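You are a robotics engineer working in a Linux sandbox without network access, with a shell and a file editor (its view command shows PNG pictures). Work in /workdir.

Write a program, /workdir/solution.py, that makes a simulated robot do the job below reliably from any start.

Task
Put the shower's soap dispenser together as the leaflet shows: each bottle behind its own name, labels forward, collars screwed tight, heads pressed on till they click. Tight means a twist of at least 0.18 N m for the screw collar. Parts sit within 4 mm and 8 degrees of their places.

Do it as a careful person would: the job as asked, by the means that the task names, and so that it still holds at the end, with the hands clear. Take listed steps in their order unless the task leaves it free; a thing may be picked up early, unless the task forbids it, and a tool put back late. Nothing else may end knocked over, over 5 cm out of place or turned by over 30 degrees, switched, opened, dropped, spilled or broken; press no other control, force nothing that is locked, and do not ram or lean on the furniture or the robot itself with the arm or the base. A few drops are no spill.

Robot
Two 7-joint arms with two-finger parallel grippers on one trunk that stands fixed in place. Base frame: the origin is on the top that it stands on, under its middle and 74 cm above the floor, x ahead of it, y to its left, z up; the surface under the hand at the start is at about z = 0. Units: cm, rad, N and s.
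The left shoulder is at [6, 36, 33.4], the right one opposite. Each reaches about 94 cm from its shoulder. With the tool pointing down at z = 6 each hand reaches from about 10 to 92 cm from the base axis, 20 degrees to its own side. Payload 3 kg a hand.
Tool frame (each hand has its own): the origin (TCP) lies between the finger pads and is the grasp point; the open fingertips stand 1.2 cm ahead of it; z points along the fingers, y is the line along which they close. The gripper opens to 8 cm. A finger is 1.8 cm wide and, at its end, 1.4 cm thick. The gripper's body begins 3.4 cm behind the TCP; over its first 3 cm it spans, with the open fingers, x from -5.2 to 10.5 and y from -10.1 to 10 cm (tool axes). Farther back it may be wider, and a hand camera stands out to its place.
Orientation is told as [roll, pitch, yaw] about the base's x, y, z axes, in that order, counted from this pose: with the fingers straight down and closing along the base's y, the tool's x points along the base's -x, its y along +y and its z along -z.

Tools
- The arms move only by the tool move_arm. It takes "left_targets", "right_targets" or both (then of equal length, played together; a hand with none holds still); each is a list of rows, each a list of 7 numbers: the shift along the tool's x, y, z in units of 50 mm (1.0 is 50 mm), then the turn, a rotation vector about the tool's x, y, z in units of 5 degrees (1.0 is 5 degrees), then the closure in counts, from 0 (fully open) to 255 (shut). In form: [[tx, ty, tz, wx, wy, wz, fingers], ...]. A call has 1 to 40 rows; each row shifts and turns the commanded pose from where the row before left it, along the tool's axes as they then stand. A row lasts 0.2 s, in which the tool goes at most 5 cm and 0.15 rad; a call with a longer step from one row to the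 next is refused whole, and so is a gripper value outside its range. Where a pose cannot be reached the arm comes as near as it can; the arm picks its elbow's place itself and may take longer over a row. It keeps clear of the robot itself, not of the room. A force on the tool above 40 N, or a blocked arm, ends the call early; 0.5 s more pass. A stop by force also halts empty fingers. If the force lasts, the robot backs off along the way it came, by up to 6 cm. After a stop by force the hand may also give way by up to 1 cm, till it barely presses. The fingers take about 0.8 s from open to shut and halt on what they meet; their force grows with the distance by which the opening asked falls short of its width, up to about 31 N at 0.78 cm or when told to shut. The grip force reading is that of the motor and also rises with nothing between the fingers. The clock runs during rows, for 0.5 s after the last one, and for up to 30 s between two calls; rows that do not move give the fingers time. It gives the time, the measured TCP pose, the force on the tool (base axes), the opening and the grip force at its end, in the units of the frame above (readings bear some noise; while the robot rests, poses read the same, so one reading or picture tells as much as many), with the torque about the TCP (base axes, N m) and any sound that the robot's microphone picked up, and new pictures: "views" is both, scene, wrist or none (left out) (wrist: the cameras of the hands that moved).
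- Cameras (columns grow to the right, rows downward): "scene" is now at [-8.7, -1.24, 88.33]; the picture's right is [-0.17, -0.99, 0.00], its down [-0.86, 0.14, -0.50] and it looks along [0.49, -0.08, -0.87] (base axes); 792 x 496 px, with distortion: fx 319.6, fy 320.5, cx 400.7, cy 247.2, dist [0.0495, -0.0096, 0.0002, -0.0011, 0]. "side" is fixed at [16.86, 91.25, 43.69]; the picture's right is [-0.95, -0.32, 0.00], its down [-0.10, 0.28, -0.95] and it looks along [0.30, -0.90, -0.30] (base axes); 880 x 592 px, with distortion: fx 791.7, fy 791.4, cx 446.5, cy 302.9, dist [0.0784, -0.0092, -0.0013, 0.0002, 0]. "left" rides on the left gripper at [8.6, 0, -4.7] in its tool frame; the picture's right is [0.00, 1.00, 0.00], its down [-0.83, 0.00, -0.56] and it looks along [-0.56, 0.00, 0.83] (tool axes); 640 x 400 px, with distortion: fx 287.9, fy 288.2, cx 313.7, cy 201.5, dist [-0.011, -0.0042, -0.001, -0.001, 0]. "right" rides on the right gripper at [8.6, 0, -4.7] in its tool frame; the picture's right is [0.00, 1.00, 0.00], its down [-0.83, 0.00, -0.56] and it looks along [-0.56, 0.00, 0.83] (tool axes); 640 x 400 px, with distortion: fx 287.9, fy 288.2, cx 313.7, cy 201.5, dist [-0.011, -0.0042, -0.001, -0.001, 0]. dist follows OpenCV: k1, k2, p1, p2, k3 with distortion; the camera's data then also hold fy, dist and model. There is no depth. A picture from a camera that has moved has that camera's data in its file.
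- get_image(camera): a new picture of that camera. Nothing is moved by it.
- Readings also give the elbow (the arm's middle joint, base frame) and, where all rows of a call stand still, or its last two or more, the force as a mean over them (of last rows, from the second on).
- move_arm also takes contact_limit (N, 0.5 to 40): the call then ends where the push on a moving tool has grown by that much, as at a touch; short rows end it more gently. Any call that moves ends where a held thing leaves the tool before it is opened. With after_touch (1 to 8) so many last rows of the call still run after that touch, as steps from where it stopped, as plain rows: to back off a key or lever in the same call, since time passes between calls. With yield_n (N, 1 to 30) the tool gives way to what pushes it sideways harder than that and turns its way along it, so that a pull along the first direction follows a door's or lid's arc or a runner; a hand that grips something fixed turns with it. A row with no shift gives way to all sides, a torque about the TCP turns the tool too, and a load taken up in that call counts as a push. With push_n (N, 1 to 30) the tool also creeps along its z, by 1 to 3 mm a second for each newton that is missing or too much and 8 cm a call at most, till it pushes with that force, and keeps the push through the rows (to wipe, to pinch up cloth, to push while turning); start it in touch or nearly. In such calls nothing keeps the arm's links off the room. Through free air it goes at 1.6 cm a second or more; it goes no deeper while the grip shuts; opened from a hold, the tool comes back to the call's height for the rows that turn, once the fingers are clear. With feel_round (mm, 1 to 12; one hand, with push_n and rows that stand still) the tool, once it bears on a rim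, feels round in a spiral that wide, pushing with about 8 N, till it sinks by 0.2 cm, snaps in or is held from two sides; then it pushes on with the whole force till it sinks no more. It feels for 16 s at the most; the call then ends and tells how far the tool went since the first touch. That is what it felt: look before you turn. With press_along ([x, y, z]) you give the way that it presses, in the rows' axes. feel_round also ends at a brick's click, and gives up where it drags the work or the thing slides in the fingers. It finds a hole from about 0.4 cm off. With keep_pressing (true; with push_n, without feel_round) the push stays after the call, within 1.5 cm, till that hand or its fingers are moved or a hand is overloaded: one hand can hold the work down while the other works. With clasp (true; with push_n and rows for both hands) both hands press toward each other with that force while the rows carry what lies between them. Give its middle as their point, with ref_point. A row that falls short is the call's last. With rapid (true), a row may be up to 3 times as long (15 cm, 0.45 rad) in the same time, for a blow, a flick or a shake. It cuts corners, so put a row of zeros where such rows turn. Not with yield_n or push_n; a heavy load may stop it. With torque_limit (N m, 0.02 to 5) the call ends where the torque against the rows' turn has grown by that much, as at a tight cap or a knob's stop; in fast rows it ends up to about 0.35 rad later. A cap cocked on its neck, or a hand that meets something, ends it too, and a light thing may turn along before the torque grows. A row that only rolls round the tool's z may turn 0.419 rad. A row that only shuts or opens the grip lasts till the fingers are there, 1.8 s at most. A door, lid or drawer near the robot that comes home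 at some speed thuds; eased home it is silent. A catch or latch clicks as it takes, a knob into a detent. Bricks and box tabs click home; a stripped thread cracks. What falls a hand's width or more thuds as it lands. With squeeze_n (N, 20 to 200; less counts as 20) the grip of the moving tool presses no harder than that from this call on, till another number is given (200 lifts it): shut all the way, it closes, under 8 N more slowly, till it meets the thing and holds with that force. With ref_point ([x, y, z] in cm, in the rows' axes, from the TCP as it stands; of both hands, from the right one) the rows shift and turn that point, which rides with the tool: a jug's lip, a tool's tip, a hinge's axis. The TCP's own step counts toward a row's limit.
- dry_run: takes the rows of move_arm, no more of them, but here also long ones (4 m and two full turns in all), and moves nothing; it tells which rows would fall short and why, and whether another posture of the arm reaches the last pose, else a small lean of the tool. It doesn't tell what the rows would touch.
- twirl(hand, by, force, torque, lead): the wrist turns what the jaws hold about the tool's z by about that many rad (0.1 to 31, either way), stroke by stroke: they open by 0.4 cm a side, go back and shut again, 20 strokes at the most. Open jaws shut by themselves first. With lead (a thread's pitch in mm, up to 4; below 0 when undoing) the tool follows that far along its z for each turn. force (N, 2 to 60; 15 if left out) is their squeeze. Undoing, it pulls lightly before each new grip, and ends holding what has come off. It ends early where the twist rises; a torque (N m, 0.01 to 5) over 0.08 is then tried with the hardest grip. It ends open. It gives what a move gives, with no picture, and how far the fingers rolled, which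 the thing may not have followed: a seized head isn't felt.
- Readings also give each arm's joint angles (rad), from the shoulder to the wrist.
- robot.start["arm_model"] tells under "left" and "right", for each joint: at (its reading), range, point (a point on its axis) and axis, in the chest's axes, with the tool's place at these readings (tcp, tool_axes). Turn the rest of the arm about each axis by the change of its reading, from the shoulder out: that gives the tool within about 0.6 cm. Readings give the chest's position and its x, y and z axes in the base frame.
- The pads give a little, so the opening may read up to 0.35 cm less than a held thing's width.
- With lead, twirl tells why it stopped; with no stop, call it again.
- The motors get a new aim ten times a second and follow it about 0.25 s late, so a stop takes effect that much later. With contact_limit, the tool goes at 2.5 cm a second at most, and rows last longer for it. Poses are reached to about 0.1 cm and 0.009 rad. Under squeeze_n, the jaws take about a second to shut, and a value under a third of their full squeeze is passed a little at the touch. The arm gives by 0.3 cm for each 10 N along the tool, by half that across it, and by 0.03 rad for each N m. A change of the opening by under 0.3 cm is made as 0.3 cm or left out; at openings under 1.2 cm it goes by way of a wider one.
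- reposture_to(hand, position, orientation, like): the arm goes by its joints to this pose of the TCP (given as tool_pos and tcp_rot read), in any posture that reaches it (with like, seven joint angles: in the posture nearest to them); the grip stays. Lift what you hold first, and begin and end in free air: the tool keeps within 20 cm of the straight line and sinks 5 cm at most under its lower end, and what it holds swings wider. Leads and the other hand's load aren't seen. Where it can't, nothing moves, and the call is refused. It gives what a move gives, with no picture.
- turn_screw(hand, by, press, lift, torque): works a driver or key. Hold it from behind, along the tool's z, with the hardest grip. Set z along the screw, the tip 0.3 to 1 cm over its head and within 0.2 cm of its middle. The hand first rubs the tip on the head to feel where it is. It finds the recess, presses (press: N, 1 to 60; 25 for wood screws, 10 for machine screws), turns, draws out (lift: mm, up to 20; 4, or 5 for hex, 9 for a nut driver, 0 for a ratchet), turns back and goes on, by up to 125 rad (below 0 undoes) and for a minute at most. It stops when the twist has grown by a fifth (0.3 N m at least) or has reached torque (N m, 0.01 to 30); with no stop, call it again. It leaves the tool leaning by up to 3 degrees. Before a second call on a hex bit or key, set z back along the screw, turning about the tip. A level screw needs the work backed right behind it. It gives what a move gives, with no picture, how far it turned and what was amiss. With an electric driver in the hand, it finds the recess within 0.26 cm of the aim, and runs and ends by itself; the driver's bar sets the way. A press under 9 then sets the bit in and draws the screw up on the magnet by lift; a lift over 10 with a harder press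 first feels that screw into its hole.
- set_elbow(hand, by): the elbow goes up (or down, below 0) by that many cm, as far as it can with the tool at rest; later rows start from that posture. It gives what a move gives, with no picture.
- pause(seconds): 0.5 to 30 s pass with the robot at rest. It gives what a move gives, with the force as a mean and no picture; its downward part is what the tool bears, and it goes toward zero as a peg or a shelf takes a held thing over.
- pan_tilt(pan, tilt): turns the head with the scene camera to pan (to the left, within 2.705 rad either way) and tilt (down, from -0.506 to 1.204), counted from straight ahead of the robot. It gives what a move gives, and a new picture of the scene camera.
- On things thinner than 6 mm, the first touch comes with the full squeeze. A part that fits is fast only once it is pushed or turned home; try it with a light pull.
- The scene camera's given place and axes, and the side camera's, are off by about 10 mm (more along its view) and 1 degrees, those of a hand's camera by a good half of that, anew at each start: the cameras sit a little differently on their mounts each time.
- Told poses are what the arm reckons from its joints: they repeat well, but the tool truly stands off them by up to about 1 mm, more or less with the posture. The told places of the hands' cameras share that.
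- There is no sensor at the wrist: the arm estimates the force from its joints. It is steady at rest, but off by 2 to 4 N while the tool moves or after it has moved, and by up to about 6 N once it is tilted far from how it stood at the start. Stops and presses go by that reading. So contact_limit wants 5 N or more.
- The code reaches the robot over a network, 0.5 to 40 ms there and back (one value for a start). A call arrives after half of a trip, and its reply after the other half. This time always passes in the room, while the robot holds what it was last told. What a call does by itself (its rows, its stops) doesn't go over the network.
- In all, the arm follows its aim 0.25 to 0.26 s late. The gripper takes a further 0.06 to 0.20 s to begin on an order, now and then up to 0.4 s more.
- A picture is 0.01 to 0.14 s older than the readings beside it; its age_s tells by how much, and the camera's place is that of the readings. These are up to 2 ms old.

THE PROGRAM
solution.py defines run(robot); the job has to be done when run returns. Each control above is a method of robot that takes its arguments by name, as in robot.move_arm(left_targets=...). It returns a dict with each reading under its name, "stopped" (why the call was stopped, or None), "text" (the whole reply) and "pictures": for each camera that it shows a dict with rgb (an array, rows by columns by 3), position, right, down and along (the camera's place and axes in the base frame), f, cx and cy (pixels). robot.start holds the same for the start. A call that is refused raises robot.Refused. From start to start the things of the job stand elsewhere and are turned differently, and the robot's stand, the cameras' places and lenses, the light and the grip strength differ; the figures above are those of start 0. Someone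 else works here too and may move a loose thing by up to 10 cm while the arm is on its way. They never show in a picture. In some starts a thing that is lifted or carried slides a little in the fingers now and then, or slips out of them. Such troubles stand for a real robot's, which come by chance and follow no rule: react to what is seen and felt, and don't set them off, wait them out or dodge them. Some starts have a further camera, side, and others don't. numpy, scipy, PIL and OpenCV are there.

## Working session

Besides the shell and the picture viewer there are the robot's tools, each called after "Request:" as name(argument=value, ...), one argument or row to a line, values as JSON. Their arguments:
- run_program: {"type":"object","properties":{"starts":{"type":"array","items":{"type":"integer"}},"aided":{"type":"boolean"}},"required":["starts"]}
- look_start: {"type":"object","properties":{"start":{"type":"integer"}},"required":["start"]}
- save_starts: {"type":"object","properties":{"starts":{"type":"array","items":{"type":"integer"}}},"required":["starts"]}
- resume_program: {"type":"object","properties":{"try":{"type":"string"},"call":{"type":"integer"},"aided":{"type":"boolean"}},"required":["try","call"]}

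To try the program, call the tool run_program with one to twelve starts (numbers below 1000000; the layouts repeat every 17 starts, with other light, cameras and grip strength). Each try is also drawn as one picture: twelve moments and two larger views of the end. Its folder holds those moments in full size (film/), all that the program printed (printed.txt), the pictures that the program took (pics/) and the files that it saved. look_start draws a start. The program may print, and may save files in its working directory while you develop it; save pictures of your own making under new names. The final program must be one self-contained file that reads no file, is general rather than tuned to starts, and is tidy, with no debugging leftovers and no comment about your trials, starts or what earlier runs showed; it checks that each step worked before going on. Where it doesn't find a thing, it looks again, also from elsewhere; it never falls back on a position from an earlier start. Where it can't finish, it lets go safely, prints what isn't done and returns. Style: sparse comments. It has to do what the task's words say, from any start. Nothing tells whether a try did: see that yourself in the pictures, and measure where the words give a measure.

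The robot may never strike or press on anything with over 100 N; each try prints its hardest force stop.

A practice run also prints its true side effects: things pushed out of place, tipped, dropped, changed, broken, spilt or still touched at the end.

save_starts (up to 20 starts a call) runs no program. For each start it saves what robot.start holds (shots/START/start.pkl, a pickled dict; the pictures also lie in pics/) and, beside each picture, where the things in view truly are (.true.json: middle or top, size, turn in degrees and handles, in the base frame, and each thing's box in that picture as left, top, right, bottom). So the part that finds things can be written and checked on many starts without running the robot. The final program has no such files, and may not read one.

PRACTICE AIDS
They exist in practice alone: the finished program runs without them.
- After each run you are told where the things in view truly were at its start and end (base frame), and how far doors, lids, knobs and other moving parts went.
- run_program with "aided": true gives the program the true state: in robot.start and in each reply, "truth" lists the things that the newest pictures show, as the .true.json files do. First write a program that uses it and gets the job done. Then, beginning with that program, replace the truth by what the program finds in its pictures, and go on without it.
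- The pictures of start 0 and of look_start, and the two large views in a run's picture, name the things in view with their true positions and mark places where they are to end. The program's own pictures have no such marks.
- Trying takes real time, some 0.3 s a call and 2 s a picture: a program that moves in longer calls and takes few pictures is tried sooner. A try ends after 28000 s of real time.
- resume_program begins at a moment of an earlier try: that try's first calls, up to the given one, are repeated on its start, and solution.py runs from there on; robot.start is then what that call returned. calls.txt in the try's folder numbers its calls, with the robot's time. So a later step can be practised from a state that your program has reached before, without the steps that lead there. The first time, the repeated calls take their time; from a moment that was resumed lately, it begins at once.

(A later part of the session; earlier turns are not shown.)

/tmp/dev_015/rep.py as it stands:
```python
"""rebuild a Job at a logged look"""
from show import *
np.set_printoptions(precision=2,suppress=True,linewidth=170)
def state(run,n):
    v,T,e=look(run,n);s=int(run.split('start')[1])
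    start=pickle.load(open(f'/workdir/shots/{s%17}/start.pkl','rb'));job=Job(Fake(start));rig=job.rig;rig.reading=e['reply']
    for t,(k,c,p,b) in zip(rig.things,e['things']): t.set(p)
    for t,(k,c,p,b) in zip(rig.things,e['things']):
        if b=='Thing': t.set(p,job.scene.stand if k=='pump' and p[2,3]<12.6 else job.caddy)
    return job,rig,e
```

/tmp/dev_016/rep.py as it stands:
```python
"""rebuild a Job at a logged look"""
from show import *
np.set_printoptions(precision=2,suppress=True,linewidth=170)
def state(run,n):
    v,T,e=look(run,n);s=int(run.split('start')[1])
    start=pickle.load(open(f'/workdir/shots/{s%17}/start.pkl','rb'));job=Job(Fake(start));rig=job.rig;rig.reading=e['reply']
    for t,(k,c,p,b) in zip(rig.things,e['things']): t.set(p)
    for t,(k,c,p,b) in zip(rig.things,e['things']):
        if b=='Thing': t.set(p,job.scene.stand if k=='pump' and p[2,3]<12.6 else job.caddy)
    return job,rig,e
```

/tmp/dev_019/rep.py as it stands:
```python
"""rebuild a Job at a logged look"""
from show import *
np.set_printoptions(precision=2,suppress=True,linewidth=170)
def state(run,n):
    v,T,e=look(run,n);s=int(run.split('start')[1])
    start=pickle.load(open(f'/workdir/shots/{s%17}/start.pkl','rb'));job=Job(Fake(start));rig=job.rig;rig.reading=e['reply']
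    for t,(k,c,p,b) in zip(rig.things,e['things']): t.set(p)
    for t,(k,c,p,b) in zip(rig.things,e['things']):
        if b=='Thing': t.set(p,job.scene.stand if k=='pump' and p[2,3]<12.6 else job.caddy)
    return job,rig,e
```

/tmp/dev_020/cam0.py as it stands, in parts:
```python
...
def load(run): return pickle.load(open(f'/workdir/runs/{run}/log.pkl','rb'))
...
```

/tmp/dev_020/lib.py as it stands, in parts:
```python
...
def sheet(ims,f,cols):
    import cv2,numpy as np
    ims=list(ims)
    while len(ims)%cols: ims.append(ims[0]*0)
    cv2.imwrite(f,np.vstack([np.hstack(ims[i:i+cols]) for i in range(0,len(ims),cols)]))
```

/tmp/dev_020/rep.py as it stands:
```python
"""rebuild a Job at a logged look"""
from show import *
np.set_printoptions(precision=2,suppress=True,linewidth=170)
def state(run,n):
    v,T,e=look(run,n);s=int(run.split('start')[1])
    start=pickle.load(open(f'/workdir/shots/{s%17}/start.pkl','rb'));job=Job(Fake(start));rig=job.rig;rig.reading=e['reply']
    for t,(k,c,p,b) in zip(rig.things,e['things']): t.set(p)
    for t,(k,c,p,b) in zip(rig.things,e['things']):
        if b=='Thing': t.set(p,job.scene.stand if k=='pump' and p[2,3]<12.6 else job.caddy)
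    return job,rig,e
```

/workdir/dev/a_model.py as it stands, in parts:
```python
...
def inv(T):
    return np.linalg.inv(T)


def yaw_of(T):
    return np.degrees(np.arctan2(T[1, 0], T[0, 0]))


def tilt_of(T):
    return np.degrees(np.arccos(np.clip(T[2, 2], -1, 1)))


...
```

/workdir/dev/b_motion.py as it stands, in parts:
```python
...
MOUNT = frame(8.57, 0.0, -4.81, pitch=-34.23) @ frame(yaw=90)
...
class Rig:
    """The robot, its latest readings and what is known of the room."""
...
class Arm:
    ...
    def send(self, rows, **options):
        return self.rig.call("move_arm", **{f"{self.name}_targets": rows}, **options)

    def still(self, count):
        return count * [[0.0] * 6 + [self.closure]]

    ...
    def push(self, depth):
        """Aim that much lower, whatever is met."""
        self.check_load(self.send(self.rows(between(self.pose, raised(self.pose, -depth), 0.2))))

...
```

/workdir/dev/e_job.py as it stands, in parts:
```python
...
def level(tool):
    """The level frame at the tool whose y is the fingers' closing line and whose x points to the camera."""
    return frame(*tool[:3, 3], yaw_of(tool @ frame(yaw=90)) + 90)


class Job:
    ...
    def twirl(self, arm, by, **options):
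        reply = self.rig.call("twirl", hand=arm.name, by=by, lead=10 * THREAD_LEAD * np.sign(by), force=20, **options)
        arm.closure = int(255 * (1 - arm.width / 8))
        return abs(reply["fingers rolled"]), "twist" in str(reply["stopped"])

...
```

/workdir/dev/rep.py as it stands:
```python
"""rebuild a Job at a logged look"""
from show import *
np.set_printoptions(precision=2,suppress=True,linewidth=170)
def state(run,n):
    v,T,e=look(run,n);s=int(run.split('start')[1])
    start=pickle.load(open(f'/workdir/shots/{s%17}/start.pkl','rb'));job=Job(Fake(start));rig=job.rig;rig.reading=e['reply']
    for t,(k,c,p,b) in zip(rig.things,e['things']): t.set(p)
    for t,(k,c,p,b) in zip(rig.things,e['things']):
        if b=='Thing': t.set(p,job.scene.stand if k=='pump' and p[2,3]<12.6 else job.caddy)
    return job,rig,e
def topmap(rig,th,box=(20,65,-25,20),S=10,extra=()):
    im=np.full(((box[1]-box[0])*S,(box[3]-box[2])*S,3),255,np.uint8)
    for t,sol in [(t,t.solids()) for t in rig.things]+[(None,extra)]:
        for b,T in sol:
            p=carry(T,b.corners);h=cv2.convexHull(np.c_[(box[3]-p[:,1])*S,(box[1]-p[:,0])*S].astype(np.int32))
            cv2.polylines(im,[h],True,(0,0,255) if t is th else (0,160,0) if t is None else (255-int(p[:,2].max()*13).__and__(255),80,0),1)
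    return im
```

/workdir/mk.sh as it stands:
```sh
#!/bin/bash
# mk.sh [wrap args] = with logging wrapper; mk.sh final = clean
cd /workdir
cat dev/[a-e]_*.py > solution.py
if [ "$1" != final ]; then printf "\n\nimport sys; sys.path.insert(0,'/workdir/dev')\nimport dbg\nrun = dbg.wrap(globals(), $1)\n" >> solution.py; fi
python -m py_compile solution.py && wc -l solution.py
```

View /workdir/runs/031_start66/film.png

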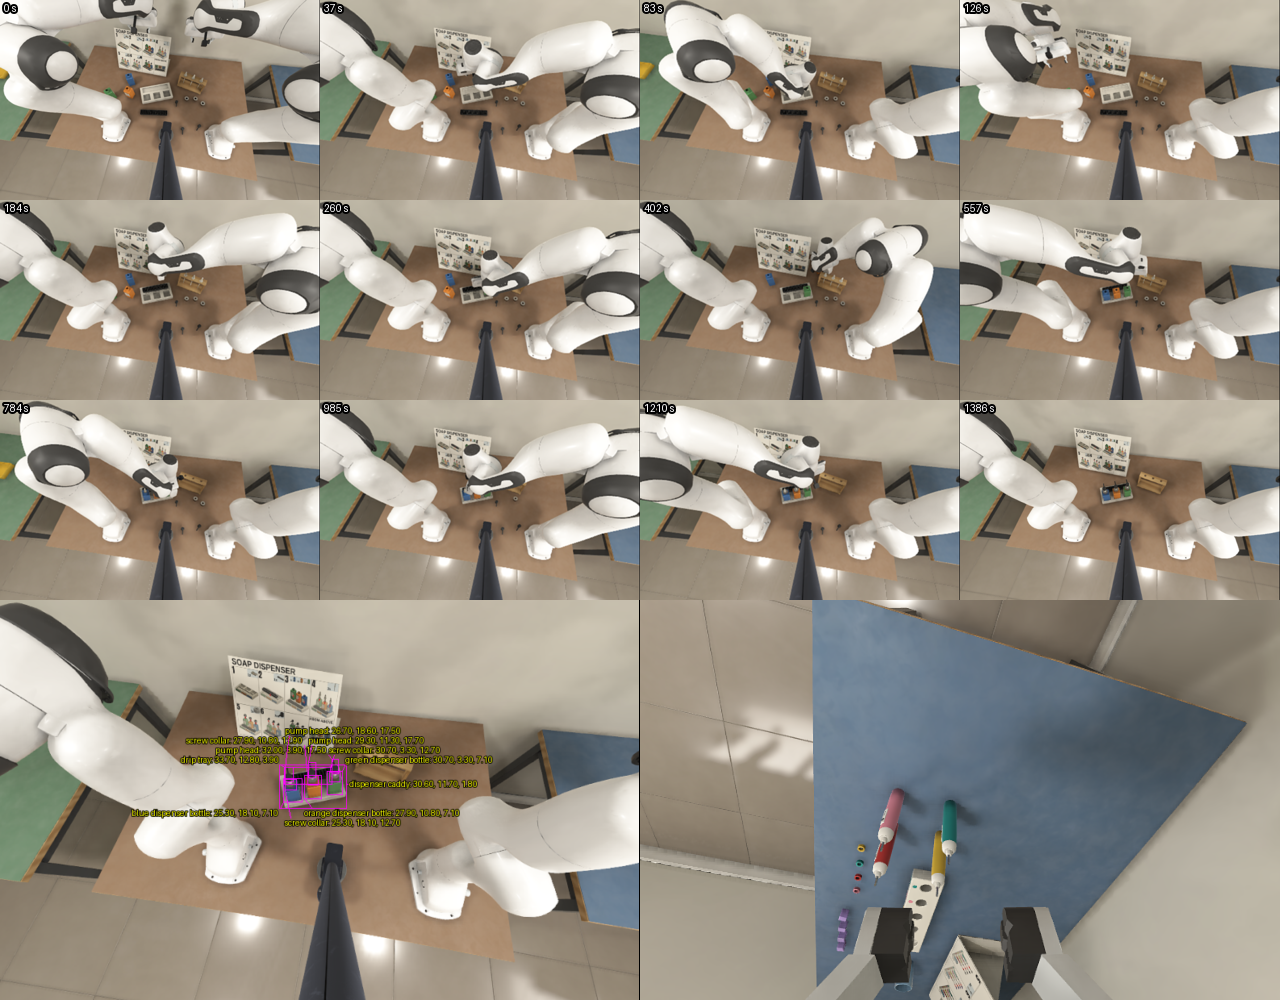

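```bash
cd /workdir && cat > solution.py <<'E'
def run(robot):
    def say(r):
        print(' / '.join(l for l in r['text'].split('\n') if not l.startswith(('left_','right_','chest','head pan','truth')))[:400], r['left_tool_pos'], r['left_contact_force'], r['left_torque'], r['left_width'])
        c = int(255*(1-r['left_width']/8))
        t = robot.move_arm(left_targets=[[0,0,0,0,0,0,c]], views='both').get('truth', [])
        print('   ', [(u['name'][:8], u['centre'], u['yaw'], u['tilt']) for u in t if abs(u['centre'][1]-10.8) < 1 and abs(u['centre'][0]-27.9) < 1])
    say(robot.start)
    for by, tq in ((21, .25), (3, .25), (3, .25), (3, .25), (3, .35)):
        say(robot.twirl(hand='left', by=by, lead=3.0, force=20, torque=tq))
E
```

```text
(no output)
```

Request:
resume_program(
  try="031_start66",
  call=471,
  aided=true,
)

```text
start 66: the program ran to its end; ended at 886 s after 11 calls; force stops 0; side effects: none; picture: runs/032_start66/film.png
truly, at the start (base frame, cm): dispenser caddy middle [30.6, 11.7, 1.8], turned 110.0 degrees; drip tray middle [14.7, 10.9, 1.1], turned -84.0 degrees; green dispenser bottle middle [23.0, 45.1, 6.1], turned 46.0 degrees; dip pump middle [43.3, -8.7, 8.8], turned -106.0 degrees; orange dispenser bottle middle [26.5, 31.5, 6.1], turned -105.0 degrees; dip pump middle [41.6, -14.5, 8.8], turned -106.0 degrees; blue dispenser bottle middle [37.5, 33.5, 6.1], turned 116.0 degrees; dip pump middle [40.0, -20.2, 8.8], turned -106.0 degrees; screw collar middle [29.5, -12.5, 1.0], turned 95.0 degrees; pump head middle [24.3, -5.1, 1.1], turned -87.0 degrees; screw collar middle [30.4, -19.2, 1.0], turned 67.0 degrees; pump head middle [4.6, -11.3, 1.1], turned -86.0 degrees; screw collar middle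 [27.2, -24.8, 1.0], turned 90.0 degrees; pump head middle [8.5, -22.1, 1.1], turned -119.0 degrees; leaflet middle [58.8, 26.4, 13.3], turned -94.0 degrees; pump stand middle [41.6, -14.5, 6.1], turned -106.0 degrees
truly, at the end (base frame, cm): dispenser caddy middle [30.6, 11.7, 1.8], turned 110.0 degrees; drip tray middle [33.7, 12.8, 3.9], turned 110.0 degrees; green dispenser bottle middle [30.6, 3.4, 7.1], turned 111.0 degrees; dip pump middle [25.4, 18.0, 9.8], turned -95.0 degrees; orange dispenser bottle middle [27.9, 10.7, 7.1], turned 110.0 degrees; dip pump middle [27.9, 10.8, 9.8], turned -70.0 degrees; blue dispenser bottle middle [25.3, 18.0, 7.1], turned 110.0 degrees; dip pump middle [30.6, 3.4, 9.8], turned -96.0 degrees; screw collar middle [30.6, 3.4, 12.7], turned 93.0 degrees; pump head middle [24.3, -5.1, 1.1], turned -87.0 degrees; screw collar middle [30.4, -19.2, 1.0], turned 67.0 degrees; pump head middle [4.6, -11.3, 1.1], turned -86.0 degrees; screw collar middle [27.9, 10.7, 13.6], turned 51.0 degrees; pump head middle [8.5, -22.1, 1.1], turned -119.0 degrees; pump stand middle [41.4, -14.4, 6.1], turned -105.0 degrees; leaflet middle [58.8, 26.4, 13.3], turned -94.0 degrees
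time_s: 869.4 / right joints allow a turn about the tool's z of: [2.793, -3.665] [20.09, 87.99, 44.99] [0.3, -0.6, 0.0] [0.11, 0.16, 0.1] 4.29
    [('orange d', [27.9, 10.7, 7.1], 110.0, 0), ('dip pump', [27.9, 10.8, 9.8], -70.0, 0), ('screw co', [27.9, 10.7, 13.6], 51.0, 0)]
time_s: 874.1 / fingers rolled: 0.0 / strokes: 0 / stopped: the jaws are shut, and hold nothing [19.99, 87.99, 45.01] [-0.4, -0.6, 0.3] [0.13, -0.04, -0.03] 0.0
    [('orange d', [27.9, 10.7, 7.1], 110.0, 0), ('dip pump', [27.9, 10.8, 9.8], -70.0, 0), ('screw co', [27.9, 10.7, 13.6], 51.0, 0)]
time_s: 876.9 / fingers rolled: 0.0 / strokes: 0 / stopped: the jaws are shut, and hold nothing [19.99, 87.99, 45.01] [-0.4, -0.7, 0.2] [0.15, -0.04, -0.03] 0.0
    [('orange d', [27.9, 10.7, 7.1], 110.0, 0), ('dip pump', [27.9, 10.8, 9.8], -70.0, 0), ('screw co', [27.9, 10.7, 13.6], 51.0, 0)]
time_s: 879.6 / fingers rolled: 0.0 / strokes: 0 / stopped: the jaws are shut, and hold nothing [19.99, 87.99, 45.01] [-0.3, -0.6, 0.3] [0.14, -0.03, -0.04] 0.0
    [('orange d', [27.9, 10.7, 7.1], 110.0, 0), ('dip pump', [27.9, 10.8, 9.8], -70.0, 0), ('screw co', [27.9, 10.7, 13.6], 51.0, 0)]
time_s: 882.4 / fingers rolled: 0.0 / strokes: 0 / stopped: the jaws are shut, and hold nothing [19.99, 87.99, 45.01] [-0.3, -0.6, 0.2] [0.13, -0.03, -0.03] 0.0
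    [('orange d', [27.9, 10.7, 7.1], 110.0, 0), ('dip pump', [27.9, 10.8, 9.8], -70.0, 0), ('screw co', [27.9, 10.7, 13.6], 51.0, 0)]
time_s: 885.1 / fingers rolled: 0.0 / strokes: 0 / stopped: the jaws are shut, and hold nothing [19.99, 87.99, 45.01] [-0.2, -0.7, 0.3] [0.14, -0.02, -0.03] 0.0
    [('orange d', [27.9, 10.7, 7.1], 110.0, 0), ('dip pump', [27.9, 10.8, 9.8], -70.0, 0), ('screw co', [27.9, 10.7, 13.6], 51.0, 0)]
```

```bash
cd /workdir && ./mk.sh final
```

```text
1789 solution.py
```

```bash
cd /workdir && cat > solution.py <<'E'
def run(robot):
    def say(r):
        print(' / '.join(l for l in r['text'].split('\n') if not l.startswith(('left','right','chest','head pan','truth')))[:400], r['right_tool_pos'], r['right_contact_force'], r['right_torque'], r['right_width'])
        c = int(255*(1-r['right_width']/8))
        t = robot.move_arm(right_targets=[[0,0,0,0,0,0,c]], views='wrist').get('truth', [])
        print('   ', [(u['name'][:8], u['centre'], u['yaw'], u['tilt']) for u in t if abs(u['centre'][1]-10.8) < 1 and abs(u['centre'][0]-27.9) < 1])
    say(robot.start)
    for by, tq in ((21, .25), (3, .25), (3, .25), (3, .25), (3, .35)):
        say(robot.twirl(hand='right', by=by, lead=3.0, force=20, torque=tq))
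E
```

```text
(no output)
```

Request:
resume_program(
  try="031_start66",
  call=471,
  aided=true,
)

```text
start 66: the program ran to its end; ended at 1034 s after 11 calls; force stops 0; side effects: none; picture: runs/033_start66/film.png
truly, at the start (base frame, cm): dispenser caddy middle [30.6, 11.7, 1.8], turned 110.0 degrees; drip tray middle [14.7, 10.9, 1.1], turned -84.0 degrees; green dispenser bottle middle [23.0, 45.1, 6.1], turned 46.0 degrees; dip pump middle [43.3, -8.7, 8.8], turned -106.0 degrees; orange dispenser bottle middle [26.5, 31.5, 6.1], turned -105.0 degrees; dip pump middle [41.6, -14.5, 8.8], turned -106.0 degrees; blue dispenser bottle middle [37.5, 33.5, 6.1], turned 116.0 degrees; dip pump middle [40.0, -20.2, 8.8], turned -106.0 degrees; screw collar middle [29.5, -12.5, 1.0], turned 95.0 degrees; pump head middle [24.3, -5.1, 1.1], turned -87.0 degrees; screw collar middle [30.4, -19.2, 1.0], turned 67.0 degrees; pump head middle [4.6, -11.3, 1.1], turned -86.0 degrees; screw collar middle [27.2, -24.8, 1.0], turned 90.0 degrees; pump head middle [8.5, -22.1, 1.1], turned -119.0 degrees; leaflet middle [58.8, 26.4, 13.3], turned -94.0 degrees; pump stand middle [41.6, -14.5, 6.1], turned -106.0 degrees
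truly, at the end (base frame, cm): dispenser caddy middle [30.6, 11.7, 1.8], turned 110.0 degrees; drip tray middle [33.7, 12.8, 3.9], turned 110.0 degrees; green dispenser bottle middle [30.6, 3.4, 7.1], turned 111.0 degrees; dip pump middle [25.5, 18.0, 9.8], turned -96.0 degrees; orange dispenser bottle middle [27.9, 10.7, 7.1], turned 109.0 degrees; dip pump middle [27.9, 10.7, 9.8], turned -69.0 degrees; blue dispenser bottle middle [25.3, 18.0, 7.1], turned 110.0 degrees; dip pump middle [30.6, 3.4, 9.8], turned -96.0 degrees; screw collar middle [30.6, 3.4, 12.7], turned 94.0 degrees; pump head middle [24.3, -5.1, 1.1], turned -87.0 degrees; screw collar middle [30.4, -19.2, 1.0], turned 67.0 degrees; pump head middle [4.6, -11.3, 1.1], turned -86.0 degrees; screw collar middle [27.9, 10.7, 12.7], turned 40.0 degrees; pump head middle [8.5, -22.1, 1.1], turned -119.0 degrees; pump stand middle [41.4, -14.4, 6.1], turned -105.0 degrees; leaflet middle [58.8, 26.4, 13.3], turned -94.0 degrees
time_s: 869.4 [27.81, 10.85, 15.04] [-0.3, -0.5, 0.2] [-0.02, 0.02, 0.06] 4.61
    [('orange d', [27.9, 10.7, 7.1], 110.0, 0), ('dip pump', [27.9, 10.8, 9.8], -70.0, 0), ('screw co', [27.9, 10.7, 13.6], 51.0, 0)]
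time_s: 936.4 / fingers rolled: 18.151 / strokes: 7 [27.72, 10.63, 14.5] [-1.6, 0.1, 1.3] [-0.02, -0.08, -0.14] 5.18
    [('orange d', [28.0, 10.7, 7.1], 111.0, 0), ('dip pump', [28.1, 10.6, 9.8], -67.0, 0), ('screw co', [28.0, 10.7, 12.8], 101.0, 0)]
time_s: 962.0 / fingers rolled: 3.002 / strokes: 3 [27.86, 10.64, 14.45] [0.0, -1.9, -0.1] [0.11, -0.01, 0.0] 5.09
    [('orange d', [28.0, 10.7, 7.1], 109.0, 0), ('dip pump', [27.9, 10.7, 9.8], -68.0, 0), ('screw co', [28.0, 10.7, 12.7], 45.0, 0)]
time_s: 983.1 / fingers rolled: 0.035 / strokes: 2 / stopped: the twist at the wrist rose to the torque asked for [27.9, 10.65, 14.4] [0.2, -0.6, -0.6] [-0.03, 0.01, -0.07] 5.02
    [('orange d', [28.0, 10.7, 7.1], 112.0, 0), ('dip pump', [27.9, 10.7, 9.8], -65.0, 0), ('screw co', [28.0, 10.7, 12.7], 47.0, 0)]
time_s: 1013.4 / fingers rolled: 3.002 / strokes: 5 [27.79, 10.59, 14.31] [1.3, 0.7, -0.3] [-0.18, 0.08, -0.07] 5.12
    [('orange d', [28.0, 10.7, 7.1], 108.0, 0), ('dip pump', [27.9, 10.7, 9.8], -69.0, 0), ('screw co', [28.0, 10.7, 12.7], 41.0, 0)]
time_s: 1033.0 / fingers rolled: 3.002 / strokes: 2 [27.9, 10.62, 14.25] [-0.7, -1.6, 0.8] [0.15, -0.1, 0.07] 5.12
    [('orange d', [27.9, 10.7, 7.1], 109.0, 0), ('dip pump', [27.9, 10.7, 9.8], -69.0, 0), ('screw co', [27.9, 10.7, 12.7], 40.0, 0)]
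```

```bash
cd /workdir && ./mk.sh final
```

```text
1789 solution.py
```

```bash
cd /workdir && cat > solution.py <<'E'
def run(robot):
    def say(r):
        print(' / '.join(l for l in r['text'].split('\n') if not l.startswith(('left','right','chest','head pan','truth')))[:400], r['right_tool_pos'], r['right_contact_force'], r['right_torque'], r['right_width'], r['right_joint angles'])
        c = int(255*(1-r['right_width']/8))
        t = robot.move_arm(right_targets=[[0,0,0,0,0,0,c]], views='wrist').get('truth', [])
        print('   ', [(u['name'][:8], u['centre'], u['yaw'], u['tilt']) for u in t if abs(u['centre'][1]-10.8) < 1 and abs(u['centre'][0]-27.9) < 1])
    say(robot.start)
    for by, tq in ((3, .25), (3, .25), (3, .25)):
        say(robot.twirl(hand='right', by=by, lead=3.0, force=20, torque=tq))
E
```

```text
(no output)
```

Request:
resume_program(
  try="031_start66",
  call=474,
  aided=true,
)

```text
start 66: the program ran to its end; ended at 1064 s after 7 calls; force stops 0; side effects: none; picture: runs/034_start66/film.png
truly, at the start (base frame, cm): dispenser caddy middle [30.6, 11.7, 1.8], turned 110.0 degrees; drip tray middle [14.7, 10.9, 1.1], turned -84.0 degrees; green dispenser bottle middle [23.0, 45.1, 6.1], turned 46.0 degrees; dip pump middle [43.3, -8.7, 8.8], turned -106.0 degrees; orange dispenser bottle middle [26.5, 31.5, 6.1], turned -105.0 degrees; dip pump middle [41.6, -14.5, 8.8], turned -106.0 degrees; blue dispenser bottle middle [37.5, 33.5, 6.1], turned 116.0 degrees; dip pump middle [40.0, -20.2, 8.8], turned -106.0 degrees; screw collar middle [29.5, -12.5, 1.0], turned 95.0 degrees; pump head middle [24.3, -5.1, 1.1], turned -87.0 degrees; screw collar middle [30.4, -19.2, 1.0], turned 67.0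 degrees; pump head middle [4.6, -11.3, 1.1], turned -86.0 degrees; screw collar middle [27.2, -24.8, 1.0], turned 90.0 degrees; pump head middle [8.5, -22.1, 1.1], turned -119.0 degrees; leaflet middle [58.8, 26.4, 13.3], turned -94.0 degrees; pump stand middle [41.6, -14.5, 6.1], turned -106.0 degrees
truly, at the end (base frame, cm): dispenser caddy middle [30.6, 11.7, 1.8], turned 110.0 degrees; drip tray middle [33.7, 12.8, 3.9], turned 110.0 degrees; green dispenser bottle middle [30.6, 3.4, 7.1], turned 111.0 degrees; dip pump middle [25.5, 18.0, 9.8], turned -96.0 degrees; orange dispenser bottle middle [28.0, 10.7, 7.1], turned 112.0 degrees; dip pump middle [28.0, 10.8, 9.8], turned -70.0 degrees; blue dispenser bottle middle [25.3, 18.0, 7.1], turned 110.0 degrees; dip pump middle [30.6, 3.4, 9.8], turned -96.0 degrees; screw collar middle [30.6, 3.4, 12.7], turned 94.0 degrees; pump head middle [24.3, -5.1, 1.1], turned -87.0 degrees; screw collar middle [30.4, -19.2, 1.0], turned 67.0 degrees; pump head middle [4.6, -11.3, 1.1], turned -86.0 degrees; screw collar middle [28.0, 10.7, 12.7], turned 42.0 degrees; pump head middle [8.5, -22.1, 1.1], turned -119.0 degrees; pump stand middle [41.4, -14.4, 6.1], turned -105.0 degrees; leaflet middle [58.8, 26.4, 13.3], turned -94.0 degrees
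time_s: 980.2 / fingers rolled: 0.035 / strokes: 2 / stopped: the twist at the wrist rose to the torque asked for [27.87, 10.79, 14.34] [1.0, -2.8, 0.2] [0.16, 0.05, -0.07] 5.02 [0.67, 0.237, 0.454, 2.346, -0.218, 0.583, -0.077]
    [('orange d', [27.9, 10.7, 7.1], 112.0, 0), ('dip pump', [28.0, 10.7, 9.8], -69.0, 0), ('screw co', [27.9, 10.7, 12.7], 44.0, 0)]
time_s: 1010.6 / fingers rolled: 3.002 / strokes: 5 [27.93, 10.77, 14.26] [1.5, -1.4, -0.1] [-0.01, 0.18, -0.04] 5.15 [0.785, 0.229, 0.34, 2.342, -0.161, 0.585, 0.878]
    [('orange d', [28.0, 10.7, 7.1], 109.0, 0), ('dip pump', [28.0, 10.7, 9.8], -73.0, 0), ('screw co', [28.0, 10.7, 12.7], 40.0, 0)]
time_s: 1040.0 / fingers rolled: 2.985 / strokes: 4 [27.83, 10.78, 14.14] [-0.2, -0.8, 0.6] [-0.01, 0.0, -0.12] 5.12 [0.923, 0.222, 0.208, 2.349, -0.112, 0.571, 1.951]
    [('orange d', [28.0, 10.7, 7.1], 108.0, 0), ('dip pump', [28.0, 10.7, 9.8], -73.0, 0), ('screw co', [28.0, 10.7, 12.7], 39.0, 0)]
time_s: 1063.6 / fingers rolled: 0.384 / strokes: 2 / stopped: the twist at the wrist rose to the torque asked for [27.81, 10.8, 14.11] [-0.8, -0.5, 0.3] [-0.08, -0.04, -0.02] 5.15 [0.565, 0.258, 0.557, 2.342, -0.281, 0.59, -0.483]
    [('orange d', [28.0, 10.7, 7.1], 112.0, 0), ('dip pump', [28.0, 10.8, 9.8], -70.0, 0), ('screw co', [28.0, 10.7, 12.7], 42.0, 0)]
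```

```bash
cd /workdir && ./mk.sh final
```

```text
1789 solution.py
```

```bash
cd /workdir/dev && cat > t64.py <<'E'
import pickle,glob,re,sys,numpy as np,os
for pat in sys.argv[1:]:
 for d in sorted(glob.glob(f'/workdir/runs/{pat}_*')):
  if not os.path.exists(d+'/log.pkl'): continue
  try: L=pickle.load(open(d+'/log.pkl','rb'))
  except Exception: continue
  tr={}
  for i,e in enumerate(L):
    T=e['reply'].get('truth') or []
    for t in T:
      if 'collar' in t['name'] and 12.4<t['centre'][2]<13.2:
        k=next((k for k in tr if np.hypot(k[0]-t['centre'][0],k[1]-t['centre'][1])<1.5),tuple(t['centre'][:2]))
        b=[u for u in T if 'bottle' in u['name'] and np.hypot(k[0]-u['centre'][0],k[1]-u['centre'][1])<1.5]
        if b: tr.setdefault(k,[]).append((e['call'],(t['yaw']-b[0]['yaw'])%360,t['centre'][2]))
  out=[]
  for k,v in tr.items():
    s=[v[0]]
    for x in v[1:]:
      if abs((x[1]-s[-1][1]+180)%360-180)>2: s.append(x)
    out.append(' '.join(f'c{c}:{y:.0f}/{z}' for c,y,z in s))
  print(os.path.basename(d),' | '.join(out));del L
E
python t64.py 026 027 028
```

```text
027_start34 c316:196/12.7 | c357:190/12.7 | c398:286/12.7
027_start35 c343:323/12.7 | c384:300/12.7 c481:303/12.8 | c426:264/12.7
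027_start36 c306:281/12.7 | c356:264/12.7 | c428:251/12.7
027_start37 c352:111/12.7 | c393:129/12.7 c492:133/12.8 | c434:100/12.7
027_start38 c306:96/12.7 c421:117/12.8 | c349:213/12.7 | c398:210/12.7
027_start43 c499:124/12.7 | c540:97/12.7 | c581:97/12.7
027_start45 c290:308/12.7 | c334:12/12.7 c430:18/12.8 | c377:11/12.7
027_start49 c440:352/12.7 | c484:359/12.7 | c539:75/12.7
028_start37 c341:112/12.7 | c382:68/12.7 | c423:101/12.7
028_start39 c298:335/12.7 | c348:295/12.7 | c393:62/12.7
028_start40 c434:223/12.7 | c484:169/12.7 | c525:253/12.7
028_start41 c316:3/12.7 | c357:212/12.7 | c401:294/12.7
028_start42 c290:186/12.7 | c331:191/12.7 | c372:164/12.7
028_start44 c326:133/12.7 | c367:79/12.7 | c408:221/12.7
028_start46 c314:251/12.7 | c364:34/12.7 | c408:302/12.7
028_start48 c305:159/12.7 | c346:176/12.7 | c387:310/12.7
028_start50 c306:46/12.7 | c347:348/12.7 | c388:6/12.7
```

```bash
cd /workdir && show(){ echo "== $1"; awk -v a=$2 -v b=$3 '{match($0,/c[0-9]+\]/);c=substr($0,RSTART+1,RLENGTH-2)+0; if(c>=a&&c<=b)print}' runs/$1/log.txt | grep -v "follow caddy" | cut -c1-170; }; show 027_start38 398 425; show 027_start45 408 432
```

```text
== 027_start38
[ 870.4 c398]     v100 inspect collar s0.68 n64 moved 0.08/0.0 err 0.09 0.07 -0.05 yaw 0.1 tilt 0/0.0
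[ 870.4 c398]     v100 inspect collar s0.69 n62 moved 0.09/0.2 err 0.11 0.08 -0.11 yaw 0.1 tilt 0/0.2
[ 870.4 c398] > take head right cost 4.9 at [ 28.1 -47.1   0. ] lean 30 tilt 0 rel 30 w 2.15 direct True
[ 882.2 c403]     v101 follow head s0.93 n54 moved 0.12/0.7 err -0.01 0.06 0.00 yaw 0.3 tilt 0/0.0
[ 886.5 c407]     v102 follow head s0.89 n99 moved 0.05/0.6 err 0.03 0.06 0.00 yaw -0.3 tilt 0/0.0
[ 891.8 c411] > put 1
[ 896.8 c414]     v103 turned head s0.84 n95 moved 0.04/0.2 err 0.02 -0.04 0.05 yaw -0.9 tilt 0/0.2
[ 896.8 c414]     v103 see_part pump s0.99 n10 moved 0.16/0.0 err -0.09 -0.02 -0.00 yaw 0.1 tilt 0/0.0
[ 898.7 c416]     v104 turned head s0.81 n95 moved 0.05/0.3 err -0.01 0.00 0.04 yaw -1.0 tilt 0/0.3
[ 898.7 c416]     v104 see_part pump s1.00 n10 moved 0.15/0.0 err -0.09 0.02 -0.00 yaw 0.1 tilt 0/0.0
[ 900.8 c418]     v105 turned head s0.84 n95 moved 0.05/0.3 err -0.00 -0.05 0.02 yaw -1.0 tilt 0/0.1
[ 900.8 c418]     v105 see_part pump s0.00 n0 moved 0.00/0.0 err -0.23 -0.01 -0.00 yaw 0.2 tilt 0/0.0
[ 903.7 c420]   lowered head z 17.09 short 0.16 F [0.9, -0.1, 1.5]
[ 904.6 c421]     v106 turned head s0.85 n95 moved 0.04/0.4 err -0.02 -0.02 0.02 yaw -1.1 tilt 1/0.1
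[ 905.6 c422]   push z 16.96 F [-0.4, -1.1, 6.4]
[ 906.6 c423]   push z 16.91 F [0.0, -1.0, 10.2]
[ 907.5 c424]   push z 16.82 F [0.3, -2.1, 12.2]
[ 908.4 c425]   push z 16.70 F [-1.9, -2.2, 18.7]
== 027_start45
[ 911.5 c408]     v101 inspect head s0.80 n79 moved 0.04/0.5 err -0.02 -0.04 0.05 yaw 0.5 tilt 0/0.0
[ 911.5 c408]     v101 inspect head s0.81 n79 moved 0.07/0.5 err -0.02 -0.06 0.03 yaw 0.6 tilt 0/0.2
[ 911.5 c408] > take head right cost 8.6 at [ 21.4 -23.9   0. ] lean 45 tilt 0 rel 45 w 2.15 direct True
[ 919.1 c412]     v102 follow head s0.91 n52 moved 0.18/2.7 err -0.09 -0.09 0.00 yaw -0.2 tilt 0/0.0
[ 923.2 c416]     v103 follow head s0.83 n96 moved 0.07/1.0 err -0.03 -0.05 0.00 yaw 0.8 tilt 0/0.0
[ 928.0 c420] > put 1
[ 932.2 c423]     v104 turned head s0.80 n102 moved 0.07/0.1 err -0.07 0.01 0.06 yaw 0.9 tilt 0/0.2
[ 932.2 c423]     v104 see_part pump s0.00 n0 moved 0.00/0.0 err -0.18 -0.10 -0.00 yaw -0.1 tilt 0/0.0
[ 934.1 c425]     v105 turned head s0.79 n102 moved 0.05/0.2 err -0.04 -0.02 0.02 yaw 0.8 tilt 0/0.3
[ 934.1 c425]     v105 see_part pump s0.00 n0 moved 0.00/0.0 err -0.19 -0.14 -0.00 yaw -0.1 tilt 0/0.0
[ 936.3 c427]     v106 turned head s0.74 n103 moved 0.09/0.1 err -0.03 -0.08 -0.03 yaw 1.0 tilt 0/0.1
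[ 936.3 c427]     v106 see_part pump s0.00 n0 moved 0.00/0.0 err -0.21 -0.16 -0.00 yaw -0.1 tilt 0/0.0
[ 939.2 c429]   lowered head z 17.07 short 0.14 F [-0.8, 3.8, 3.7]
[ 940.1 c430]     v107 turned head s0.73 n103 moved 0.08/0.0 err 0.02 -0.04 -0.04 yaw 1.0 tilt 0/0.1
[ 941.1 c431]   push z 16.99 F [-0.1, 3.8, 7.9]
[ 942.0 c432]   push z 16.88 F [-1.1, 3.2, 11.4]
```

```bash
cd /workdir/dev && cat > t65.py <<'E'
import pickle,sys,numpy as np
for a in sys.argv[1:]:
  run,c=a.split(':');c=int(c)
  L=pickle.load(open(f'/workdir/runs/{run}/log.pkl','rb'));i=[k for k,e in enumerate(L) if e['call']==c][0]
  h=L[i]['hand'];p=L[i]['reply'][h+'_tool_pos'];print('==',run)
  for e in L[i-2:i+4]:
    print(e['call'],e['reply'][h+'_tool_pos'],e['reply'][h+'_contact_force'],e['reply'][h+'_torque'],[(t['name'].split()[-1],t['centre'],t['yaw'],t['tilt']) for t in e['reply'].get('truth',[]) if np.hypot(t['centre'][0]-p[0],t['centre'][1]-p[1])<2.5 and 'caddy' not in t['name']])
E
python t65.py 027_start38:421 027_start45:430 027_start35:481 027_start37:492 | sed 's/\.0,/,/g' | cut -c1-270
```

```text
== 027_start38
416 [42.24, -7.32, 24.25] [1.3, -1.4, -0.1] [-0.03, 0.14, 0.11] [('bottle', [42.4, -7.1, 7.1], -90, 0), ('pump', [42.4, -7.2, 9.8], -44, 0), ('collar', [42.4, -7.1, 12.7], 6, 0), ('head', [40.7, -7.3, 23.5], -89, 0)]
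418 [42.17, -7.27, 20.14] [1.4, -1.5, -0.8] [0.02, 0.05, 0.23] [('bottle', [42.4, -7.1, 7.1], -90, 0), ('pump', [42.4, -7.2, 9.8], -44, 0), ('collar', [42.4, -7.1, 12.7], 6, 0), ('head', [40.6, -7.2, 19.4], -89, 0)]
421 [42.33, -7.22, 18.94] [0.9, -0.1, 1.6] [0.08, 0.1, 0.29] [('bottle', [42.2, -7.1, 7.1], -90, 0), ('pump', [42.2, -7.1, 9.8], -36, 0), ('collar', [42.2, -7.1, 12.8], 27, 0), ('head', [40.8, -7.2, 18.2], -89, 1)]
430 [42.26, -7.19, 23.97] [0.8, -2.6, 0.1] [0.24, 0.01, -0.02] [('bottle', [42.3, -7.1, 7.1], -90, 0), ('pump', [42.3, -7.1, 9.8], -36, 0), ('collar', [42.3, -7.1, 12.8], 27, 0), ('head', [40.8, -7.2, 17.4], -89, 1)]
434 [32.71, -37.1, 14.96] [1.2, 0.2, 0.3] [-0.05, 0.08, 0.2] [('bottle', [42.3, -7.1, 7.1], -90, 0), ('pump', [42.3, -7.1, 9.8], -36, 0), ('collar', [42.3, -7.1, 12.8], 27, 0), ('head', [40.8, -7.2, 17.4], -89, 1)]
438 [27.9, -36.98, 4.8] [1.5, -0.7, -0.3] [0.04, 0.15, 0.23] [('bottle', [42.3, -7.1, 7.1], -90, 0), ('pump', [42.3, -7.1, 9.8], -36, 0), ('collar', [42.3, -7.1, 12.8], 27, 0), ('head', [40.8, -7.2, 17.4], -89, 1)]
== 027_start45
425 [58.83, -17.06, 24.3] [-2.9, 4, -0.1] [-0.16, -0.45, -0.02] [('bottle', [58.9, -17, 7.1], -180, 0), ('pump', [58.9, -17, 9.8], -77, 0), ('head', [58.9, -15.6, 23.6], 178, 0), ('collar', [58.9, -17, 12.7], -168, 0)]
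427 [58.66, -17.08, 19.97] [-1.5, 2.9, 0.9] [-0.14, -0.19, 0.15] [('bottle', [58.9, -17, 7.1], -180, 0), ('pump', [58.9, -17, 9.8], -77, 0), ('head', [58.7, -15.6, 19.2], 178, 0), ('collar', [58.9, -17, 12.7], -168, 0)]
430 [58.77, -17.04, 18.86] [-0.8, 3.9, 3.7] [-0.22, -0.26, 0.2] [('bottle', [58.8, -17.1, 7.1], 179, 0), ('pump', [58.8, -17.1, 9.8], -74, 0), ('head', [58.8, -15.6, 18.1], 178, 0), ('collar', [58.8, -17.1, 12.8], -163, 0)]
439 [58.74, -17.01, 23.89] [-1, 3.1, -0.4] [-0.08, -0.24, 0.07] [('bottle', [58.8, -17.1, 7.1], 179, 0), ('pump', [58.9, -17.1, 9.8], -74, 0), ('head', [58.9, -15.6, 17.4], 178, 0), ('collar', [58.8, -17.1, 12.8], -163, 0)]
443 [14.82, -18.75, 15.09] [-1.7, 1.5, 3.3] [0.17, 0.01, 0.35] [('bottle', [58.8, -17.1, 7.1], 179, 0), ('pump', [58.9, -17.1, 9.8], -74, 0), ('head', [58.9, -15.6, 17.4], 178, 0), ('collar', [58.8, -17.1, 12.8], -163, 0)]
447 [12.88, -23.13, 4.85] [-1.7, 1.9, 1.3] [0.12, -0.03, 0.35] [('bottle', [58.8, -17.1, 7.1], 179, 0), ('pump', [58.9, -17.1, 9.8], -74, 0), ('head', [58.9, -15.6, 17.4], 178, 0), ('collar', [58.8, -17.1, 12.8], -163, 0)]
== 027_start35
476 [58.02, 2.81, 23.94] [0.2, 1, 0.6] [-0.04, -0.09, -0.13] [('bottle', [58, 2.8, 7.1], -180, 0), ('pump', [58, 2.8, 9.8], -29, 0), ('collar', [58, 2.8, 12.7], 120, 0), ('head', [58, 4.4, 23.5], -180, 0)]
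478 [57.9, 2.85, 19.73] [-0.2, 1.3, 0.7] [0.12, -0.17, 0.04] [('bottle', [58, 2.8, 7.1], -180, 0), ('pump', [58, 2.8, 9.8], -29, 0), ('collar', [58, 2.8, 12.7], 120, 0), ('head', [57.9, 4.4, 19.3], -180, 1)]
481 [58.08, 2.8, 18.59] [-1.6, -1, 4.1] [0.28, -0.33, 0.15] [('bottle', [58.1, 2.9, 7.1], 179, 1), ('pump', [58.1, 2.9, 9.8], -29, 1), ('collar', [58.1, 2.9, 12.8], 122, 1), ('head', [58.1, 4.4, 18.1], -180, 0)]
490 [58.03, 2.79, 23.59] [0, 1.9, 0.8] [-0.12, -0.11, -0.11] [('bottle', [57.9, 2.8, 7.1], 179, 0), ('pump', [57.9, 2.8, 9.8], -29, 0), ('collar', [57.9, 2.8, 12.7], 122, 0), ('head', [57.9, 4.3, 17.5], -180, 0)]
495 [16.51, -12, 14.95] [0.1, -0.6, 0.3] [0.06, -0.02, -0.05] [('bottle', [57.9, 2.8, 7.1], 179, 0), ('pump', [57.9, 2.8, 9.8], -29, 0), ('collar', [57.9, 2.8, 12.7], 122, 0), ('head', [57.9, 4.3, 17.5], -180, 0)]
499 [16.69, -12.06, 4.5] [-0.2, 0.7, 0.7] [-0.11, -0.1, 0.05] [('bottle', [57.9, 2.8, 7.1], 179, 0), ('pump', [57.9, 2.8, 9.8], -29, 0), ('collar', [57.9, 2.8, 12.7], 122, 0), ('head', [57.9, 4.3, 17.5], -180, 0)]
== 027_start37
487 [45.06, 2.99, 23.98] [-1.9, -0.5, -2.3] [-0.14, -0.08, -0.04] [('bottle', [45, 2.9, 7.1], -7, 0), ('pump', [45, 2.9, 9.8], -72, 0), ('collar', [45, 2.9, 12.7], 123, 0), ('head', [44.9, 1.5, 23.5], -6, 0)]
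489 [44.94, 3.06, 19.75] [-1.4, -0.3, 0.3] [-0.16, 0.05, -0.03] [('bottle', [45, 2.9, 7.1], -7, 0), ('pump', [45, 2.9, 9.8], -72, 0), ('collar', [45, 2.9, 12.7], 123, 0), ('head', [44.7, 1.6, 19.3], -6, 0)]
492 [45.04, 3.02, 18.65] [-2.1, -1.8, 2.8] [0.14, -0.04, 0.0] [('bottle', [45, 3, 7.1], -9, 0), ('pump', [45, 3, 9.8], -72, 0), ('collar', [45, 3, 12.8], 124, 0), ('head', [44.9, 1.5, 18.2], -6, 0)]
496 [44.91, 3.13, 18.7] [-0.3, -0.3, 2.3] [-0.08, 0.1, -0.1] [('bottle', [45, 3.1, 7.1], -9, 1), ('pump', [44.9, 3, 9.8], -73, 1), ('collar', [44.9, 3.1, 12.8], 123, 1), ('head', [44.7, 1.7, 18.2], -6, 0)]
500 [45.1, 2.85, 18.63] [-1.1, 0.1, 2.8] [0.02, -0.02, -0.15] [('bottle', [45.1, 2.9, 7.1], -9, 0), ('pump', [45, 2.8, 9.8], -73, 0), ('collar', [45.1, 2.9, 12.7], 124, 0), ('head', [44.9, 1.3, 18.2], -6, 0)]
509 [45.07, 2.88, 23.67] [-1.6, -1.8, -1.0] [0, -0.01, -0.02] [('bottle', [45.1, 2.9, 7.1], -9, 0), ('pump', [45, 2.8, 9.8], -72, 0), ('collar', [45.1, 2.9, 12.7], 124, 0), ('head', [44.9, 1.3, 17.6], -6, 0)]
```

```bash
cd /workdir/dev && cat > t66.py <<'E'
from rep import *
d=sys.argv[1];lo=int(sys.argv[2])
for f in sorted(glob.glob(f'/workdir/runs/{d}/pics/*.json')):
    n=os.path.basename(f)
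    if int(n[:3])<lo or 'true' in n: continue
    p=json.load(open(f));T=np.eye(4);T[:3,:3]=np.array([p[k] for k in('right','down','along')]).T;T[:3,3]=p['position'];t=T@inv(MOUNT)
    print(n[:9],t[:3,3],'lean',round(180-tilt_of(t)),'yaw',round(yaw_of(level(t))),end=' | ')
E
python t66.py 031_start66 630
```

```text
636_right [12.55 -6.59 15.02] lean 45 yaw 168 | 640_right [  5.97 -11.15   4.83] lean 45 yaw 167 | 649_right [28.08 10.74 24.25] lean 45 yaw 5 | 651_right [27.87 10.8  24.29] lean 45 yaw 5 | 653_right [27.86 10.8  20.06] lean 45 yaw 5 | 657_right [27.87 10.79 18.86] lean 45 yaw 5 | 666_right [27.86 10.84 24.09] lean 45 yaw 5 | 671_right [  9.88 -17.39  15.02] lean 45 yaw -119 | 675_right [  8.42 -22.05   4.79] lean 45 yaw -119 | 682_right [ 22.   -12.44  14.98] lean 45 yaw -60 | 684_right [ 20.79 -15.76   7.74] lean 45 yaw -60 | 689_right [ 20.77 -15.81   7.66] lean 45 yaw -61 | 692_right [ 24.81 -11.03  14.99] lean 15 yaw -120 | 696_right [ 21.93 -14.91   4.68] lean 15 yaw -120 | 705_right [25.22 18.09 24.14] lean 16 yaw 50 | 707_right [25.23 18.18 24.15] lean 15 yaw 50 | 709_right [25.3  18.15 19.98] lean 15 yaw 50 | 712_right [25.4  18.19 18.92] lean 15 yaw 49 | 716_right [25.49 18.22 18.92] lean 16 yaw 49 | 720_right [25.27 18.07 18.81] lean 15 yaw 50 | 729_right [25.23 18.05 23.78] lean 15 yaw 50 | 
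```

```bash
cd /workdir/dev && python - <<'E'
import cv2,numpy as np,lib
d='/workdir/runs/031_start66/pics/'
ims=[cv2.resize(cv2.imread(d+f'{n}_right.png')[200:400,170:490],None,fx=2,fy=2,interpolation=cv2.INTER_CUBIC) for n in (651,653,657,666)]
lib.sheet(ims,'/workdir/v/a.png',2)
E
```

```text
(no output)
```

View /workdir/v/a.png

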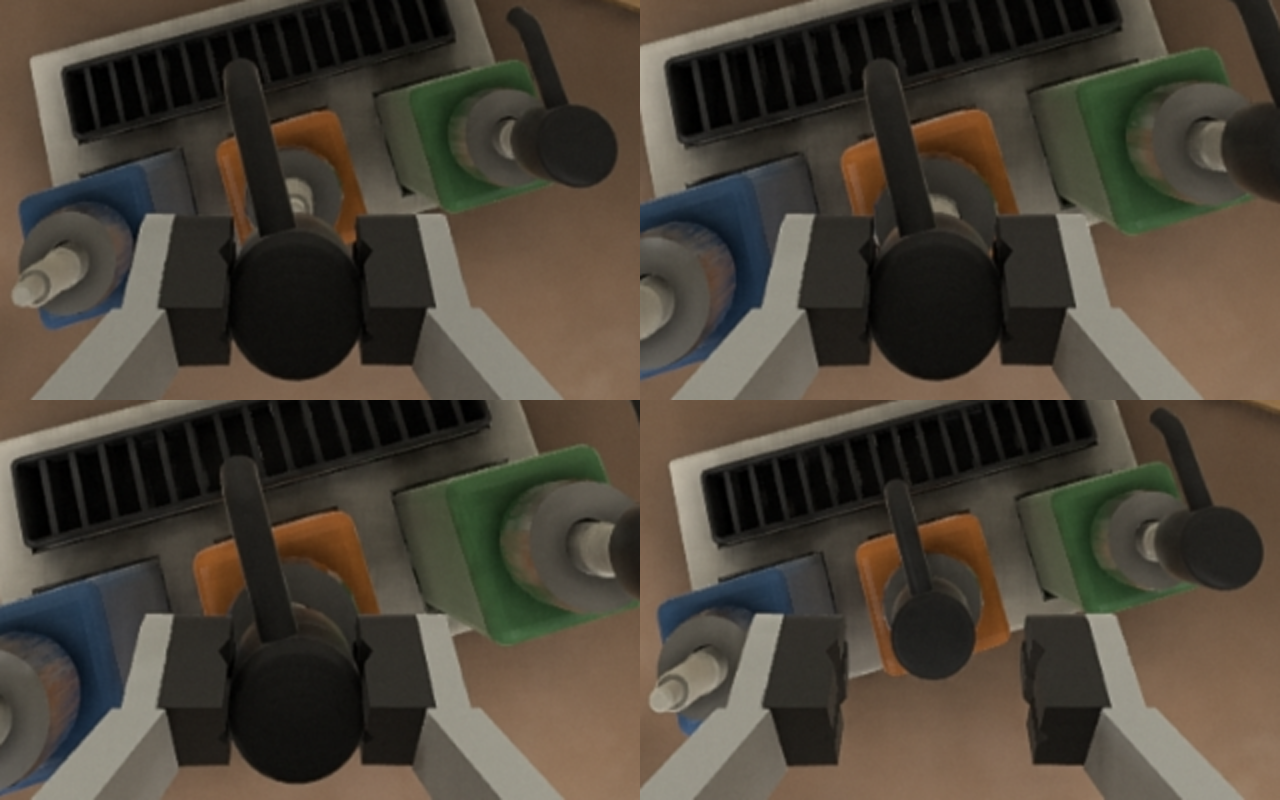

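```bash
cd /workdir && head -12 runs/031_start66/calls.txt | tr '\n' ';'; echo; sed -n '585,676p' runs/031_start66/calls.txt | sed 's/ s move_arm//' | tr '\n' ';'; wc -l runs/031_start66/calls.txt
```

```text
1 3.0 s reposture_to;2 5.9 s reposture_to;3 7.5 s reposture_to;4 8.4 s move_arm;5 10.5 s reposture_to;6 11.4 s move_arm;7 14.3 s reposture_to;8 16.3 s reposture_to;9 18.8 s reposture_to;10 20.8 s reposture_to;11 21.7 s move_arm;12 23.9 s reposture_to;
585 1254.1;586 1254.9;587 1256.4;588 1257.5;589 1258.6;590 1261.4;591 1263.5 s reposture_to;592 1265.8 s reposture_to;593 1266.9;594 1267.8;595 1269.3;596 1270.3;597 1272.0;598 1272.9;599 1274.1;600 1276.0;601 1277.0;602 1278.0;603 1278.9;604 1279.8;605 1280.7;606 1281.6;607 1282.7;608 1283.7;609 1284.6;610 1285.5;611 1296.7;612 1299.0 s reposture_to;613 1300.8;614 1300.8 s dry_run;615 1301.7;616 1302.9;617 1304.4;618 1305.1;619 1306.1;620 1306.9;621 1308.6;622 1310.2;623 1311.3;624 1314.9;625 1316.6 s reposture_to;626 1317.5;627 1319.0;628 1319.9;629 1320.9;630 1324.7;631 1325.6;632 1326.5;633 1327.4;634 1331.3 s reposture_to;635 1331.4 s dry_run;636 1332.3;637 1333.3;638 1334.8;639 1335.5;640 1336.4;641 1337.2;642 1338.9;643 1340.1;644 1341.2;645 1343.9;646 1348.1 s reposture_to;647 1350.0;648 1351.0;649 1352.0;650 1352.9;651 1354.2;652 1355.1;653 1356.1;654 1358.3;655 1359.2;656 1360.1;657 1360.8;658 1362.5;659 1363.4;660 1364.2;661 1364.9;662 1366.2;663 1367.2;664 1368.2;665 1369.1;666 1370.0;667 1370.9;668 1371.8;669 1372.7;670 1374.3;671 1375.2;672 1376.1;673 1378.8;674 1382.2 s reposture_to;675 1385.7 s reposture_to;676 1386.4;676 runs/031_start66/calls.txt
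```

```bash
cd /workdir && cat dev/[a-e]_*.py > solution.py && cat >> solution.py <<'E'


def run(robot):
    import pickle
    st = pickle.load(open('/workdir/shots/15/start.pkl', 'rb'))
    for k in st: robot.start.setdefault(k, st[k])
    robot.start['pictures'] = st['pictures']
    rig = Rig(robot); arm = rig.arms[1]; arm.closure = 255
    def say(tag):
        r = arm.send(arm.still(1), views='wrist'); p = r['right_tool_pos']
        print(tag, p, r['right_contact_force'], r.get('heard') or '', *[f"{t['name'].split()[-1][:2]} {t['centre']} {t['yaw']:.0f}/{t['tilt']}" for t in r.get('truth', []) if np.hypot(t['centre'][0]-p[0], t['centre'][1]-p[1]) < 2.5 and 'caddy' not in t['name']])
    say('start')
    for k in range(7):
        arm.push(0.2); say(k)
    for k in range(3):
        arm.push(0.25); say(k)
E
```

```text
(no output)
```

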